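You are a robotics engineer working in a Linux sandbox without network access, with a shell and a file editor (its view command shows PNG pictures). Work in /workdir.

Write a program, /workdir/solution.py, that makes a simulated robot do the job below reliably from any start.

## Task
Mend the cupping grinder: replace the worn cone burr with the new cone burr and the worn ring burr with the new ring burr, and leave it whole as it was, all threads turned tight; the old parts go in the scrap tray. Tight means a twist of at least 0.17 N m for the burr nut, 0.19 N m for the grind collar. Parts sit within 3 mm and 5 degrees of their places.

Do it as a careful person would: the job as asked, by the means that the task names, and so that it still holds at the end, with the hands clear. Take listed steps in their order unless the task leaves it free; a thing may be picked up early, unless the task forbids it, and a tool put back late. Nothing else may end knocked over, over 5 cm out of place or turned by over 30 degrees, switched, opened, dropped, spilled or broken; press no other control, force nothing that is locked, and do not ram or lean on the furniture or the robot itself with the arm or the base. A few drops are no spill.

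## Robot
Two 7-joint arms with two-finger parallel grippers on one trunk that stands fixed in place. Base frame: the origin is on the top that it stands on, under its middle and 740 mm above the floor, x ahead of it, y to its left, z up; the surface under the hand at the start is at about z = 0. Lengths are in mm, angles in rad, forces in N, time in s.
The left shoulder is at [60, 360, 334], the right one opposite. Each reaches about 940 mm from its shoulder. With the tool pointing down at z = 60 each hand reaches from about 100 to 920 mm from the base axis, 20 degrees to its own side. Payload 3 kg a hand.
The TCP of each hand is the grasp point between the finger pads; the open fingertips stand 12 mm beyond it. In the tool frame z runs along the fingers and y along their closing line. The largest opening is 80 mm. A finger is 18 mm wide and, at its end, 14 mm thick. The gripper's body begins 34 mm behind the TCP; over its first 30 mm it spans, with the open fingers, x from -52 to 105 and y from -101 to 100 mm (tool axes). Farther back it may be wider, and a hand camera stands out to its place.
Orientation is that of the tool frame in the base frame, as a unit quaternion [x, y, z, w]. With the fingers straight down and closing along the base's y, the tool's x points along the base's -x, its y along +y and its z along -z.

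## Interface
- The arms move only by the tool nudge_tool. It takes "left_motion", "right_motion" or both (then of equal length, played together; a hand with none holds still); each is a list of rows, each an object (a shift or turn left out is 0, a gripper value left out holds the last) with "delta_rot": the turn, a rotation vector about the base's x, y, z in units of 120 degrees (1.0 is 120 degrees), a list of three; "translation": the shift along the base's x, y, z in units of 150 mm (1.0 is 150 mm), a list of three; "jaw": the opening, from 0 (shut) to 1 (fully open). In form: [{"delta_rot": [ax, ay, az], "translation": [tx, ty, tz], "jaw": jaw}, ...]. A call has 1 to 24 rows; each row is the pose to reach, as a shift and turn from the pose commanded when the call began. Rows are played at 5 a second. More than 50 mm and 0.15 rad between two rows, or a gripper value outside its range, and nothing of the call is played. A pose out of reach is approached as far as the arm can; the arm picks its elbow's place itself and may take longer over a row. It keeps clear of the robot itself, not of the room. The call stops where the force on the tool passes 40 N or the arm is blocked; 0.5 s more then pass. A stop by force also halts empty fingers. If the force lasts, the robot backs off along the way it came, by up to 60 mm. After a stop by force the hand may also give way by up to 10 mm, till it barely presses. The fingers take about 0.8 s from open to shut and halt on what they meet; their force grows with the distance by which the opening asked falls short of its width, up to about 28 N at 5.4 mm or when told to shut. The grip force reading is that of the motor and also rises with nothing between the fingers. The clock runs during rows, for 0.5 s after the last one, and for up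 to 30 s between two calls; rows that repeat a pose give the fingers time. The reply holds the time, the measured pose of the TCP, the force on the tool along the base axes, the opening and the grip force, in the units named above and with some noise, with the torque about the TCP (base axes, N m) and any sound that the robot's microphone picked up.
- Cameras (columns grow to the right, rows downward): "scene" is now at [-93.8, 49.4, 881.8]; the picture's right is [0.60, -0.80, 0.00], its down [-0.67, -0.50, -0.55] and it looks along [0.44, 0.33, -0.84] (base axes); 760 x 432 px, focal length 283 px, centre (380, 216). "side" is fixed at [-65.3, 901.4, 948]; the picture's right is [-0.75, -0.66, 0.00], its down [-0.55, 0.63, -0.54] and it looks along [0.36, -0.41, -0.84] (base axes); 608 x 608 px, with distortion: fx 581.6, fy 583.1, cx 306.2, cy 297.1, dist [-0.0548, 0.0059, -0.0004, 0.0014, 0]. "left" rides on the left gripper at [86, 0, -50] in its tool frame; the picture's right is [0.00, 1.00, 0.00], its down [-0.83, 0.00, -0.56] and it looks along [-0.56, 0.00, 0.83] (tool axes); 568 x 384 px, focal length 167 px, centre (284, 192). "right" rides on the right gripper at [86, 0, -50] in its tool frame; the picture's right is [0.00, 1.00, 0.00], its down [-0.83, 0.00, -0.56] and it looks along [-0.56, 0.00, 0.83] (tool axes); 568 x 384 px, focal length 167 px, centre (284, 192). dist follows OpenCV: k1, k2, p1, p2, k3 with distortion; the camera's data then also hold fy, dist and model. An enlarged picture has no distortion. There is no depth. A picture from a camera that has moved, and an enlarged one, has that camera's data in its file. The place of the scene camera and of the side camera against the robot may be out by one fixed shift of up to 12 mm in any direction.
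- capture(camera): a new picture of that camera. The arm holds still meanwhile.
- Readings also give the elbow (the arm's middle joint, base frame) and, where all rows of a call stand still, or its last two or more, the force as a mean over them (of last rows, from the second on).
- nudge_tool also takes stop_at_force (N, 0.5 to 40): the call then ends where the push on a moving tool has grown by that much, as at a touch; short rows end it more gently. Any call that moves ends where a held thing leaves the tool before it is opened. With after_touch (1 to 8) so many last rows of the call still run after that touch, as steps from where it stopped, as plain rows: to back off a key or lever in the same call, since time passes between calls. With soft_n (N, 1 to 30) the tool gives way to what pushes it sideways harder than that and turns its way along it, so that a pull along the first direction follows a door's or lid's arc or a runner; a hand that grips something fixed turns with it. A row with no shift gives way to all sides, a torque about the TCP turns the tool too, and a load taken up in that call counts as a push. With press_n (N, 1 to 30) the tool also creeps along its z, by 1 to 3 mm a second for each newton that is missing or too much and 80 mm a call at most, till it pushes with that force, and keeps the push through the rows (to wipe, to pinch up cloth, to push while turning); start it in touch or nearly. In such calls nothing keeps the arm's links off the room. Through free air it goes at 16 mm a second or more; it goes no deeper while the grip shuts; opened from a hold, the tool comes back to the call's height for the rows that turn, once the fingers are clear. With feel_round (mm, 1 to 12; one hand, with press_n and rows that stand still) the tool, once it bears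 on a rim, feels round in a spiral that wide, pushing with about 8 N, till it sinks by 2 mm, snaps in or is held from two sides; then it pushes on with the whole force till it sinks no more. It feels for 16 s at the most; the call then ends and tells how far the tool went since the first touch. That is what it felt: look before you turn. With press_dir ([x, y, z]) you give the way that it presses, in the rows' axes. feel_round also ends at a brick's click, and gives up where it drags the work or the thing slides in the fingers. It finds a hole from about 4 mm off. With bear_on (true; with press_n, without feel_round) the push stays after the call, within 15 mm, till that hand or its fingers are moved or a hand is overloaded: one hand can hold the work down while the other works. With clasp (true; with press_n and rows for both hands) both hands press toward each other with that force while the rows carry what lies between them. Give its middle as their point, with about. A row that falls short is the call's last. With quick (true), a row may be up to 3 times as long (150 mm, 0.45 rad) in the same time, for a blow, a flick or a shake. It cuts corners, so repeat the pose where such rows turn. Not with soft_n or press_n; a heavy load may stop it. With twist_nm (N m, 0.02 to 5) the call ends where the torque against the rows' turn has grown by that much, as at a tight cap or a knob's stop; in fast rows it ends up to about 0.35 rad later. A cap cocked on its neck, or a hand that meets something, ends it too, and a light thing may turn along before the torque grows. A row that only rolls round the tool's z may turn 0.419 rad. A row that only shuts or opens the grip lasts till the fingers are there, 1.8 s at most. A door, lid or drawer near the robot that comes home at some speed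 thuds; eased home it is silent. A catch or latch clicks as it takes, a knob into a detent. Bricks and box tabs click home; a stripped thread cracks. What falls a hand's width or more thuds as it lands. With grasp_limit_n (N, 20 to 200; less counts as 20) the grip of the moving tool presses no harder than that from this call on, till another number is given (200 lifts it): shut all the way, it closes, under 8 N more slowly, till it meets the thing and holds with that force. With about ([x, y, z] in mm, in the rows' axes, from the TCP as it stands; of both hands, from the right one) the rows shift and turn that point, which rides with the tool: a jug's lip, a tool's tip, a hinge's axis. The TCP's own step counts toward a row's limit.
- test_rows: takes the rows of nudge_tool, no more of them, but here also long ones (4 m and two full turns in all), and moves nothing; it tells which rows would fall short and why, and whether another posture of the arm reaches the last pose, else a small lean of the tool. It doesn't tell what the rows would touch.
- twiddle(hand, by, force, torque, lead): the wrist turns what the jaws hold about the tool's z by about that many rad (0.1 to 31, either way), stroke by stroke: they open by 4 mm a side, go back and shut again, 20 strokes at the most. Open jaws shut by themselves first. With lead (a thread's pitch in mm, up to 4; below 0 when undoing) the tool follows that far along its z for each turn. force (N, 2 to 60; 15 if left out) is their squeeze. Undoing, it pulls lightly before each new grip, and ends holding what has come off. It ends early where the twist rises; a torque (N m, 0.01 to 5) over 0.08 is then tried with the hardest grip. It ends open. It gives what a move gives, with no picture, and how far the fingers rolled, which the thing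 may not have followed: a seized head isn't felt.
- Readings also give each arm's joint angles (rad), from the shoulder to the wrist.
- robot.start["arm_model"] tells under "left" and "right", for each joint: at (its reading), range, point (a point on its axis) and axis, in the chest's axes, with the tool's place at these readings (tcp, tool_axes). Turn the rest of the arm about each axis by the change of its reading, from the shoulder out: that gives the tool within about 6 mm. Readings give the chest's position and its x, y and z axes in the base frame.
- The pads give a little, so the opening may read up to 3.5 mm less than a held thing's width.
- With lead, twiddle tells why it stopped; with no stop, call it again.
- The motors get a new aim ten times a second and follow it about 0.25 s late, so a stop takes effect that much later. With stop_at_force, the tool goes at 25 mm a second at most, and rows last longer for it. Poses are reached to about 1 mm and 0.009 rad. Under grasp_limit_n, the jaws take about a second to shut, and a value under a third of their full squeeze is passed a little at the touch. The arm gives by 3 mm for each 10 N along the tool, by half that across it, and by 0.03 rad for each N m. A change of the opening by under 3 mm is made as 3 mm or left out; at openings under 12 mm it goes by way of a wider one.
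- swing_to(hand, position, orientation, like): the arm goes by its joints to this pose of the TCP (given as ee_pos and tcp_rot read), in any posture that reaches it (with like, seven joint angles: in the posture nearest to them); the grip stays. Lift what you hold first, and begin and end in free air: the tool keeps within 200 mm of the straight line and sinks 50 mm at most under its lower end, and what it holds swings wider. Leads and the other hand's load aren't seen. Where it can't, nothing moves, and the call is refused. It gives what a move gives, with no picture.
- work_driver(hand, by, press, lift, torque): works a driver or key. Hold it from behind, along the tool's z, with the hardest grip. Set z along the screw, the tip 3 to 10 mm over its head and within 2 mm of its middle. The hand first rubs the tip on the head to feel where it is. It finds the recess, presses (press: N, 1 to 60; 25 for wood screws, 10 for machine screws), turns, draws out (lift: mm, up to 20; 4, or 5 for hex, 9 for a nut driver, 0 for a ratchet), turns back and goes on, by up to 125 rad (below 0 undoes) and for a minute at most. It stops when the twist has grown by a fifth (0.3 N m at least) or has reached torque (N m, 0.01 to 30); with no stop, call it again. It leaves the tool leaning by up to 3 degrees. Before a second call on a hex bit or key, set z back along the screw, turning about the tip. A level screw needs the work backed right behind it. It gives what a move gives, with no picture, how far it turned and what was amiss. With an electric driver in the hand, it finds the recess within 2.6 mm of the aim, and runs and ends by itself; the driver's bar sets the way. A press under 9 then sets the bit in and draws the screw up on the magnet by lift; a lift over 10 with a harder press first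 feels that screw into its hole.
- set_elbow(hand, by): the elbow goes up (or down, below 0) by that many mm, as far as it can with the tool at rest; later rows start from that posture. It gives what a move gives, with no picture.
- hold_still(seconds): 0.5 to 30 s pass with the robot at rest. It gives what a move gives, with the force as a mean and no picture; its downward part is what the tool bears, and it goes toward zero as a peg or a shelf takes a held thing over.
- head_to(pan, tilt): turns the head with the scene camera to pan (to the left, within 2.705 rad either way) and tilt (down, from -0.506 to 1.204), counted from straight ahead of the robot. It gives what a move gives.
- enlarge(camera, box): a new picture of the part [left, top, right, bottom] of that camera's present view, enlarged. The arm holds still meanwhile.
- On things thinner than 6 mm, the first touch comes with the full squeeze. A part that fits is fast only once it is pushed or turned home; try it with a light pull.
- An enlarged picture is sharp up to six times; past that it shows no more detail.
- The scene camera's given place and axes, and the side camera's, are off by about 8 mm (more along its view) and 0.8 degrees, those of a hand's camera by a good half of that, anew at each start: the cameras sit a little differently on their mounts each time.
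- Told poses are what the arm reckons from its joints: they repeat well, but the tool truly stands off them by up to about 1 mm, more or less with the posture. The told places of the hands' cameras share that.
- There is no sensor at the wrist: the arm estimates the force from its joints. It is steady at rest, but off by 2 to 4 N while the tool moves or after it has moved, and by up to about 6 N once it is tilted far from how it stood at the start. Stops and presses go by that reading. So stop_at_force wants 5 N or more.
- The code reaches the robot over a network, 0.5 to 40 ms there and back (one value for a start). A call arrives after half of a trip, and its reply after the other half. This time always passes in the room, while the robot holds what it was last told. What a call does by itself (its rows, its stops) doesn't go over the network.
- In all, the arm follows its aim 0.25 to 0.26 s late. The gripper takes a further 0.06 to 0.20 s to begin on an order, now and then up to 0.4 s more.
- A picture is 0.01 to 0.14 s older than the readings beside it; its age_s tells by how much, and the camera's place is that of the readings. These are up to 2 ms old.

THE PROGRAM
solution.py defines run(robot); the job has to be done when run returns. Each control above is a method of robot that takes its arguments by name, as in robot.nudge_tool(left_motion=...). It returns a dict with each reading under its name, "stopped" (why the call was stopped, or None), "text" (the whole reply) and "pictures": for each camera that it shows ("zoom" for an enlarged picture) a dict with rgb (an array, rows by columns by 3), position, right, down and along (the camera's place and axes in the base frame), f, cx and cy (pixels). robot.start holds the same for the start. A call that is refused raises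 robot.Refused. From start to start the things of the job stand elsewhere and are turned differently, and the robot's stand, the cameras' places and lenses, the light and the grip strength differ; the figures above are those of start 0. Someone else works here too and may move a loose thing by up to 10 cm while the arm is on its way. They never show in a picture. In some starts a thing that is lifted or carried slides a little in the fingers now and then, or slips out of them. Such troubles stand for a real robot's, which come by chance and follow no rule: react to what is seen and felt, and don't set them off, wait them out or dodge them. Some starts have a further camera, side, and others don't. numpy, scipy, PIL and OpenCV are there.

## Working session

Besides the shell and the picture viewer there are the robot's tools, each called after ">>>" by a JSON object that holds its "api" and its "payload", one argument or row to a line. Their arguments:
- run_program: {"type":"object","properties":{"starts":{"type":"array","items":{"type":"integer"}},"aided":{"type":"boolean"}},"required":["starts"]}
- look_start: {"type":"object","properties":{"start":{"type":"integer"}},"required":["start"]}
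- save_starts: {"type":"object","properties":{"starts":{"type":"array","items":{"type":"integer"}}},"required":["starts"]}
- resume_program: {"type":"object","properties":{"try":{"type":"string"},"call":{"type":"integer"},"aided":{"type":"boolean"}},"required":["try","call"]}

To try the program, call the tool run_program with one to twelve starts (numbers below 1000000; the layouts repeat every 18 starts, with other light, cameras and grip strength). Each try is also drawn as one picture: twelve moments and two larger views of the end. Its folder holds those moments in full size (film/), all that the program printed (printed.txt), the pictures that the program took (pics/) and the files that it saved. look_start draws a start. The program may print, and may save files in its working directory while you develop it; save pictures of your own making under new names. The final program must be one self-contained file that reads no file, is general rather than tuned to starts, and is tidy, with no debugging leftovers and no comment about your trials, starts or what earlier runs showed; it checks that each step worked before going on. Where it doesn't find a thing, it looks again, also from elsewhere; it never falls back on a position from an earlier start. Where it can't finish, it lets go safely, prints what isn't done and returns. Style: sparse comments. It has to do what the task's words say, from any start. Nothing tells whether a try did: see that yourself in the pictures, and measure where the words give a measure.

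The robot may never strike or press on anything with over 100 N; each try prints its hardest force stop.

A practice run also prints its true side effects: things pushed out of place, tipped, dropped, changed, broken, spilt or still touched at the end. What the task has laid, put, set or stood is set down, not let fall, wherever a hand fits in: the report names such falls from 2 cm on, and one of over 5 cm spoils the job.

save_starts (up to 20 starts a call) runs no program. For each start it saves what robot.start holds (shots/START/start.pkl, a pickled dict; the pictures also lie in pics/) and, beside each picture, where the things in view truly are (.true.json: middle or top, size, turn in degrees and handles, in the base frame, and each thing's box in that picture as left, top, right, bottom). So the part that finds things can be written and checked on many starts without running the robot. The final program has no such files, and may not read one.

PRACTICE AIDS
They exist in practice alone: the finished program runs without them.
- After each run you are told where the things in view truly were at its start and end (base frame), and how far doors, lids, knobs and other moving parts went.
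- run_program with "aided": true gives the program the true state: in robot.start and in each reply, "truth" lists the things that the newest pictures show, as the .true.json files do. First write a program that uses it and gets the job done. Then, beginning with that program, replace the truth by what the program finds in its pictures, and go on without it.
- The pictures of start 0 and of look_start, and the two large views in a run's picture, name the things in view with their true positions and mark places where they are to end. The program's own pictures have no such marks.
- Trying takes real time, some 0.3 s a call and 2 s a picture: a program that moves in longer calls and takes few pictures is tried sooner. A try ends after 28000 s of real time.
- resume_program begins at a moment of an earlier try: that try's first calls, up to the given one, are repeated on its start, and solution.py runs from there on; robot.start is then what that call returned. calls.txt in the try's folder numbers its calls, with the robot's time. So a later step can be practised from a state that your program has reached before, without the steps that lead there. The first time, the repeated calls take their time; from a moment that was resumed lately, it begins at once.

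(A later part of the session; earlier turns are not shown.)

```bash
cd /workdir; ls runs/026_start60; grep -v "^  #" runs/026_start60/log.txt | cut -c1-200
```

```text
calls.txt
film
film.png
log.txt
pics
printed.txt
rec.pkl
solution.py
states.pkl
  V7 hopper lid n=41 half=55 s=0.87/0.55 got=[361.5 -0.9 246.9] tilt=0 truth=[356.0 0.0 245.0] yaw=-90 tilt=0 err=[5.5 -0.9 1.9]
calibrate ['right', 'hopper lid'] #7 real=24 cpu=1
  V10 hopper lid n=9 half=50 s=0.86/0.4 got=[353.6 -2.0 244.6] tilt=1 truth=[356.0 0.0 245.0] yaw=-90 tilt=0 err=[-2.4 -2.0 -0.4]
  V12 hopper lid n=9 half=50 s=0.82/0.4 got=[354.7 -2.7 245.1] tilt=1 truth=[356.0 0.0 245.0] yaw=-90 tilt=0 err=[-1.3 -2.7 0.1]
  V14 hopper lid n=9 half=50 s=0.82/0.4 got=[358.4 2.6 245.0] tilt=0 truth=[356.0 0.0 245.0] yaw=-90 tilt=0 err=[2.4 2.6 0.0]
  V16 hopper lid n=9 half=20 s=0.87/0.4 got=[355.2 0.0 245.0] tilt=0 truth=[356.0 0.0 245.0] yaw=-90 tilt=0 err=[-0.8 0.0 -0.0]
  MOUNT [3.54 -0.46 0.19 -0.94 -0.36 -0.41] at=[355.40 0.49 241.00] miss=[0.3 0.3 0.3 0.2]
  V18 hopper lid n=9 half=20 s=0.88/0.4 got=[355.6 0.4 244.9] tilt=0 truth=[356.0 0.0 245.0] yaw=-90 tilt=0 err=[-0.4 0.4 -0.1]
  MOUNT [3.58 -0.45 0.17 -0.94 -0.42 -0.43] at=[355.46 0.46 241.00] miss=[0.3 0.3 0.3 0.2 0.2]
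  V20 hopper lid n=9 half=20 s=0.87/0.4 got=[355.2 0.5 245.5] tilt=0 truth=[356.0 0.0 245.0] yaw=-90 tilt=0 err=[-0.8 0.5 0.5]
  MOUNT [3.72 -0.55 0.23 -0.96 -0.48 -0.47] at=[355.42 0.47 241.00] miss=[0.3 0.2 0.3 0.2 0.3 0.5]
calibrate ['left', 'hopper lid'] #20 real=68 cpu=3
  V26 hopper lid n=9 half=50 s=0.88/0.4 got=[355.6 -1.6 250.0] tilt=1 truth=[356.0 0.0 245.0] yaw=-90 tilt=0 err=[-0.4 -1.6 5.0]
  V28 hopper lid n=9 half=50 s=0.86/0.4 got=[356.8 -0.8 245.1] tilt=1 truth=[356.0 0.0 245.0] yaw=-90 tilt=0 err=[0.8 -0.8 0.1]
  V30 hopper lid n=9 half=50 s=0.84/0.4 got=[354.6 1.6 244.8] tilt=0 truth=[356.0 0.0 245.0] yaw=-90 tilt=0 err=[-1.4 1.6 -0.2]
  V32 hopper lid n=9 half=20 s=0.88/0.4 got=[355.5 -0.1 245.1] tilt=0 truth=[356.0 0.0 245.0] yaw=-90 tilt=0 err=[-0.5 -0.1 0.1]
  MOUNT [0.31 -2.82 3.98 0.14 0.55 0.36] at=[355.16 0.04 241.00] miss=[0.2 0.2 0.2 0.2]
  V34 hopper lid n=9 half=20 s=0.87/0.4 got=[355.1 0.2 244.9] tilt=0 truth=[356.0 0.0 245.0] yaw=-90 tilt=0 err=[-0.9 0.2 -0.1]
  MOUNT [0.30 -2.82 3.98 0.12 0.57 0.38] at=[355.14 0.08 241.00] miss=[0.2 0.2 0.2 0.1 0.1]
  V36 hopper lid n=9 half=20 s=0.93/0.4 got=[355.4 0.1 245.1] tilt=0 truth=[356.0 0.0 245.0] yaw=-90 tilt=0 err=[-0.6 0.1 0.1]
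  MOUNT [0.18 -2.74 4.00 0.17 0.62 0.42] at=[355.18 0.09 241.00] miss=[0.2 0.2 0.2 0.1 0.1 0.1]
  V38 leaflet ('[593.5 20.7 0.0]', -95) [586.0 26.0 133.0] yaw=-97 tilt=0
search ['', '[355.2 0.1 0.0]'] #38 real=144 cpu=6
  V39 tray None ([219.0, -202.0, 4.0], 111.0)
  V39 new cone burr n=105 half=18 s=0.72/0.3 got=[249.6 150.8 13.0] tilt=0 truth=[250.0 151.0 11.0] yaw=-173 tilt=0 err=[-0.4 -0.2 2.0]
  V40 new cone burr n=35 half=18 s=0.79/0.5 got=[249.6 151.2 12.4] tilt=1 truth=[250.0 151.0 11.0] yaw=-173 tilt=0 err=[-0.4 0.2 1.4]
  V39 new ring burr n=105 half=18 s=0.72/0.3 got=[404.6 105.0 8.8] tilt=0 truth=[405.0 105.0 11.0] yaw=-103 tilt=0 err=[-0.4 -0.0 -2.2]
  V41 new ring burr n=35 half=18 s=0.72/0.5 got=[404.6 105.0 9.2] tilt=1 truth=[405.0 105.0 11.0] yaw=-103 tilt=0 err=[-0.4 0.0 -1.8]
  V41 lugs 128 truth=77.0
  V42 tray None ([219.0, -202.0, 4.0], 111.0)
  V43 tray ('[213.5 -205.6 0.0]', 111) ([219.0, -202.0, 4.0], 111.0)
remove ['hopper lid'] #43 real=155 cpu=7
take ['hopper lid', ''] #43 real=155 cpu=7
  V45 hopper lid n=1 half=18 s=0.90/0.4 got=[355.2 0.2 245.0] tilt=0 truth=[356.0 0.0 245.0] yaw=-90 tilt=0 err=[-0.8 0.2 -0.0]
  V51 held hopper lid s=0.86 moved=[-0.3 -0.3 -0.1] tilt=0.2 (was 0.0) err=[0.9 -0.3 0.1] [357.0 0.0 277.0] yaw=-90 tilt=0 lug=-0
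lay_aside ['left', ''] #51 real=175 cpu=8
  V56 held hopper lid s=0.82 moved=[-0.1 1.2 -0.1] tilt=0.2 (was 0.1) err=[0.3 1.1 -0.3] [395.0 260.0 64.0] yaw=15 tilt=0 lug=105
set_down ['left', '[395.2 260.1 0.0]'] #56 real=197 cpu=10
  V62 hopper lid n=2 half=18 s=0.89/0.4 got=[395.9 259.9 14.4] tilt=0 truth=[397.0 260.0 14.0] yaw=15 tilt=0 err=[-1.1 -0.1 0.4]
remove ['bean hopper'] #62 real=218 cpu=10
take ['bean hopper', ''] #62 real=218 cpu=10
  V67 bean hopper n=1 half=18 s=0.66/0.4 got=[355.2 -0.1 196.2] tilt=0 truth=[356.0 0.0 196.0] yaw=-90 tilt=0 err=[-0.8 -0.1 0.2]
  V73 held bean hopper s=0.66 moved=[0.1 -0.4 0.0] tilt=0.4 (was 0.2) err=[0.3 1.0 0.1] [356.0 -1.0 232.0] yaw=-90 tilt=0 lug=0
lay_aside ['left', ''] #73 real=245 cpu=11
  V75 held bean hopper s=0.63 moved=[-0.4 -0.2 -0.1] tilt=0.8 (was 0.8) err=[-0.0 0.2 0.2] [375.0 -181.0 92.0] yaw=-105 tilt=1 lug=-15
set_down ['left', '[375.2 -179.9 0.0]'] #75 real=255 cpu=11
  V81 bean hopper n=35 half=18 s=0.65/0.4 got=[374.8 -180.6 41.7] tilt=0 truth=[375.0 -181.0 42.0] yaw=-104 tilt=0 err=[-0.2 0.4 -0.3]
remove ['grind collar'] #81 real=274 cpu=12
take ['grind collar', ''] #81 real=274 cpu=12
  V83 grind collar n=1 half=18 s=0.62/0.4 got=[354.8 0.2 144.2] tilt=1 truth=[356.0 0.0 144.0] yaw=-90 tilt=0 err=[-1.2 0.2 0.2]
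unscrew ['left', 'grind collar', '[355.0 0.3 123.0]'] #88 real=294 cpu=12
  V113 held grind collar s=0.73 moved=[0.5 0.4 -0.3] tilt=0.1 (was 0.2) err=[0.5 1.2 -0.2] [356.0 0.0 211.0] yaw=8 tilt=0 lug=-64
lay_aside ['left', ''] #113 real=376 cpu=13
  V116 held grind collar s=0.79 moved=[0.0 -0.1 -0.4] tilt=0.3 (was 0.2) err=[1.1 0.7 -0.4] [517.0 360.0 70.0] yaw=0 tilt=0 lug=-71
set_down ['left', '[515.2 360.1 0.0]'] #116 real=390 cpu=13
  V122 grind collar n=35 half=18 s=0.70/0.4 got=[515.4 359.5 21.0] tilt=1 truth=[517.0 360.0 21.0] yaw=0 tilt=0 err=[-1.6 -0.5 -0.0]
scrap ['worn ring burr'] #122 real=405 cpu=14
take ['worn ring burr', ''] #122 real=414 cpu=20
  V125 worn ring burr n=1 half=18 s=0.66/0.4 got=[354.9 -0.0 140.5] tilt=1 truth=[356.0 0.0 140.0] yaw=-90 tilt=0 err=[-1.1 -0.0 0.5]
  V125 lugs 89 truth=90.0
  V127 worn ring burr n=1 half=18 s=0.64/0.4 got=[355.0 0.0 140.2] tilt=0 truth=[356.0 0.0 140.0] yaw=-90 tilt=0 err=[-1.0 0.0 0.2]
  V127 lugs 89 truth=90.0
  V133 held worn ring burr s=0.78 moved=[-0.4 -0.4 0.4] tilt=0.2 (was 0.2) err=[-0.1 -0.8 -0.0] [355.0 0.0 201.0] yaw=-90 tilt=0 lug=89
  V136 held worn ring burr s=0.78 moved=[-0.6 0.5 -0.3] tilt=0.1 (was 0.2) err=[-0.3 -0.1 0.1] [206.0 -185.0 65.0] yaw=-120 tilt=0 lug=60
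  V137 tray ('[217.0 -202.3 0.0]', 111) ([219.0, -202.0, 4.0], 111.0)
set_down ['left', '[205.7 -185.0 4.0]'] #137 real=467 cpu=25
  V143 worn ring burr n=35 half=18 s=0.87/0.4 got=[205.2 -184.4 15.0] tilt=0 truth=[206.0 -184.0 15.0] yaw=-120 tilt=0 err=[-0.8 -0.4 -0.0]
  V143 lugs 60 truth=60.0
  V144 tray ('[218.1 -204.4 0.0]', 111) ([219.0, -202.0, 4.0], 111.0)
remove ['burr nut'] #144 real=482 cpu=25
take ['burr nut', ''] #144 real=482 cpu=25
  V147 burr nut n=1 half=18 s=0.84/0.4 got=[355.3 0.1 157.8] tilt=0 truth=[356.0 0.0 158.0] yaw=-90 tilt=0 err=[-0.7 0.1 -0.2]
unscrew ['left', 'burr nut', '[355.3 0.1 151.0]'] #152 real=495 cpu=26
  V205 held burr nut s=0.97 moved=[-0.0 0.6 -0.5] tilt=0.2 (was 0.3) err=[0.4 1.1 0.0] [356.0 0.0 195.0] yaw=107 tilt=0 lug=-67
lay_aside ['left', ''] #205 real=657 cpu=26
  V208 held burr nut s=0.93 moved=[0.1 -0.5 -0.2] tilt=0.2 (was 0.2) err=[0.1 1.3 0.4] [196.0 -61.0 57.0] yaw=87 tilt=0 lug=-87
set_down ['left', '[195.2 -59.9 0.0]'] #208 real=667 cpu=27
  V214 burr nut n=34 half=18 s=0.91/0.4 got=[194.9 -59.6 7.0] tilt=0 truth=[196.0 -60.0 7.0] yaw=87 tilt=0 err=[-1.1 0.4 0.0]
scrap ['worn cone burr'] #214 real=676 cpu=27
take ['worn cone burr', ''] #214 real=701 cpu=34
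  V217 worn cone burr n=1 half=18 s=0.78/0.4 got=[354.9 0.1 140.9] tilt=1 truth=[356.0 0.0 140.0] yaw=-90 tilt=0 err=[-1.1 0.1 0.9]
  V223 held worn cone burr s=0.80 moved=[-0.3 0.3 0.1] tilt=0.2 (was 0.2) err=[0.7 0.6 -0.4] [356.0 1.0 198.0] yaw=-90 tilt=0 lug=-0
  V226 held worn cone burr s=0.87 moved=[-1.5 -0.6 0.1] tilt=0.4 (was 0.1) err=[-0.4 0.4 0.4] [228.0 -233.0 65.0] yaw=-165 tilt=0 lug=-75
  V227 tray ('[218.8 -202.2 0.0]', 111) ([219.0, -202.0, 4.0], 111.0)
set_down ['left', '[228.7 -232.0 4.0]'] #227 real=753 cpu=41
  V233 worn cone burr n=35 half=18 s=0.85/0.4 got=[228.0 -231.6 15.4] tilt=0 truth=[228.0 -232.0 15.0] yaw=-165 tilt=0 err=[-0.0 0.4 0.4]
  V234 tray ('[218.8 -202.0 0.0]', 111) ([219.0, -202.0, 4.0], 111.0)
install ['new cone burr'] #234 real=766 cpu=41
take ['new cone burr', ''] #234 real=766 cpu=41
  V238 new cone burr n=35 half=18 s=0.87/0.4 got=[249.3 151.0 11.5] tilt=0 truth=[250.0 151.0 11.0] yaw=-173 tilt=0 err=[-0.7 0.0 0.5]
  V244 held new cone burr s=0.94 moved=[-0.3 -0.3 -0.2] tilt=0.1 (was 0.0) err=[-0.9 -0.8 0.0] [250.0 152.0 61.0] yaw=-173 tilt=0 lug=90
insert ['left', ''] #244 real=787 cpu=42
  V249 held new cone burr s=0.91 moved=[1.1 0.3 0.3] tilt=0.3 (was 0.3) err=[0.1 0.6 0.4] [354.0 -1.0 198.0] yaw=-38 tilt=0 lug=-135
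  V254 new cone burr n=1 half=18 s=0.80/0.4 got=[354.7 -0.3 140.7] tilt=1 truth=[356.0 0.0 140.0] yaw=-38 tilt=0 err=[-1.3 -0.3 0.7]
install ['burr nut'] #254 real=821 cpu=43
take ['burr nut', ''] #254 real=821 cpu=43
  V257 burr nut n=34 half=18 s=0.90/0.4 got=[195.2 -59.5 7.2] tilt=0 truth=[196.0 -60.0 7.0] yaw=87 tilt=0 err=[-0.8 0.5 0.2]
  V263 held burr nut s=0.96 moved=[0.3 -0.2 -0.5] tilt=0.2 (was 0.0) err=[0.7 0.4 0.1] [196.0 -59.0 58.0] yaw=87 tilt=0 lug=-87
insert ['left', ''] #263 real=837 cpu=44
  V266 held burr nut s=0.98 moved=[-0.1 0.4 -0.0] tilt=0.0 (was 0.1) err=[0.5 1.0 -0.2] [356.0 0.0 194.0] yaw=87 tilt=0 lug=-87
screw_on ['left', 'burr nut', ''] #269 real=852 cpu=45
   nut_stays False
   nut_stays True
   nut_stays True
   nut_stays True
  V355 burr nut n=1 half=18 s=0.85/0.4 got=[355.0 -0.6 158.0] tilt=0 truth=[356.0 0.0 158.0] yaw=84 tilt=0 err=[-1.0 -0.6 -0.0]
install ['new ring burr'] #355 real=1073 cpu=45
take ['new ring burr', ''] #355 real=1073 cpu=45
  V358 new ring burr n=35 half=18 s=0.83/0.4 got=[404.0 105.2 10.6] tilt=0 truth=[405.0 105.0 11.0] yaw=-103 tilt=0 err=[-1.0 0.2 -0.4]
  V358 lugs 77 truth=77.0
  V360 new ring burr n=35 half=18 s=0.84/0.4 got=[404.0 104.8 11.0] tilt=0 truth=[405.0 105.0 11.0] yaw=-103 tilt=0 err=[-1.0 -0.2 0.0]
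  V360 lugs 77 truth=77.0
  V366 held new ring burr s=0.79 moved=[0.0 -0.3 -0.2] tilt=0.2 (was 0.1) err=[-0.7 -0.9 -0.4] [404.0 106.0 61.0] yaw=-103 tilt=0 lug=-103
insert ['left', ''] #366 real=1096 cpu=47
  V369 held new ring burr s=0.78 moved=[0.2 0.1 -0.3] tilt=0.1 (was 0.1) err=[-0.4 -0.9 -0.0] [356.0 1.0 201.0] yaw=-90 tilt=0 lug=-91
  V374 new ring burr n=1 half=18 s=0.66/0.4 got=[355.0 0.4 140.2] tilt=0 truth=[356.0 0.0 140.0] yaw=-90 tilt=0 err=[-1.0 0.4 0.2]
  V374 lugs 91 truth=90.0
install ['grind collar'] #374 real=1118 cpu=48
take ['grind collar', ''] #374 real=1118 cpu=48
  V377 grind collar n=35 half=18 s=0.67/0.4 got=[515.2 359.4 20.8] tilt=1 truth=[517.0 360.0 21.0] yaw=0 tilt=0 err=[-1.8 -0.6 -0.2]
  V383 held grind collar s=0.73 moved=[-0.5 -0.1 -0.3] tilt=0.3 (was 0.0) err=[1.4 0.4 0.4] [517.0 359.0 71.0] yaw=0 tilt=0 lug=90
insert ['left', ''] #383 real=1139 cpu=49
  V386 held grind collar s=0.69 moved=[0.0 0.0 0.3] tilt=0.3 (was 0.2) err=[0.8 0.6 0.4] [356.0 -1.0 211.0] yaw=0 tilt=0 lug=90
screw_on ['left', 'grind collar', ''] #389 real=1166 cpu=50
   collar_resists False
   collar_resists False
   collar_resists False
   collar_resists False
   collar_resists True
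   collar_resists True
  V430 grind collar n=1 half=18 s=0.61/0.4 got=[355.4 0.4 144.7] tilt=1 truth=[356.0 0.0 144.0] yaw=51 tilt=0 err=[-0.6 0.4 0.7]
install ['bean hopper'] #430 real=1273 cpu=50
take ['bean hopper', ''] #430 real=1273 cpu=50
  V432 bean hopper n=35 half=18 s=0.65/0.4 got=[374.8 -180.4 41.6] tilt=0 truth=[375.0 -181.0 42.0] yaw=-104 tilt=0 err=[-0.2 0.6 -0.4]
  V438 held bean hopper s=0.64 moved=[0.2 -0.6 0.7] tilt=0.6 (was 0.2) err=[0.4 0.6 0.1] [375.0 -182.0 91.0] yaw=-104 tilt=1 lug=-15
insert ['left', ''] #438 real=1292 cpu=51
  V440 held bean hopper s=0.67 moved=[0.0 -0.0 0.1] tilt=0.2 (was 0.3) err=[-0.4 0.6 -0.2] [355.0 -1.0 232.0] yaw=-74 tilt=0 lug=15
  V445 bean hopper n=1 half=18 s=0.66/0.4 got=[355.4 -0.0 196.1] tilt=0 truth=[356.0 0.0 196.0] yaw=-74 tilt=0 err=[-0.6 -0.0 0.1]
install ['hopper lid'] #445 real=1313 cpu=52
take ['hopper lid', ''] #445 real=1313 cpu=52
  V450 hopper lid n=2 half=18 s=0.22/0.4 got=None truth=[422.0 326.0 14.0] yaw=15 tilt=0 err=
  V452 hopper lid n=2 half=18 s=0.00/0.4 got=None truth=[422.0 326.0 14.0] yaw=15 tilt=0 err=
search ['', '[395.9 259.9 0.0]'] #452 real=1333 cpu=54
  V454 hopper lid n=130 half=18 s=0.85/0.3 got=[421.3 327.3 13.5] tilt=0 truth=[422.0 326.0 14.0] yaw=15 tilt=0 err=[-0.7 1.3 -0.5]
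  V455 hopper lid n=2 half=18 s=0.92/0.5 got=[421.3 327.2 14.0] tilt=0 truth=[422.0 326.0 14.0] yaw=15 tilt=0 err=[-0.7 1.2 0.0]
  V458 hopper lid n=2 half=18 s=0.92/0.4 got=[421.3 325.6 14.1] tilt=0 truth=[422.0 326.0 14.0] yaw=15 tilt=0 err=[-0.7 -0.4 0.1]
  V464 held hopper lid s=0.89 moved=[-0.0 -0.2 -0.5] tilt=0.2 (was 0.0) err=[-0.1 -0.8 -0.8] [422.0 326.0 64.0] yaw=15 tilt=0 lug=90
insert ['left', ''] #464 real=1359 cpu=56
  V467 held hopper lid s=0.83 moved=[0.1 1.3 0.4] tilt=0.3 (was 0.0) err=[-0.9 1.5 -0.2] [356.0 -1.0 276.0] yaw=-135 tilt=0 lug=-60
  V472 hopper lid n=1 half=18 s=0.90/0.4 got=[356.0 -0.0 244.9] tilt=0 truth=[357.0 0.0 245.0] yaw=-135 tilt=0 err=[-1.0 -0.0 -0.1]
```

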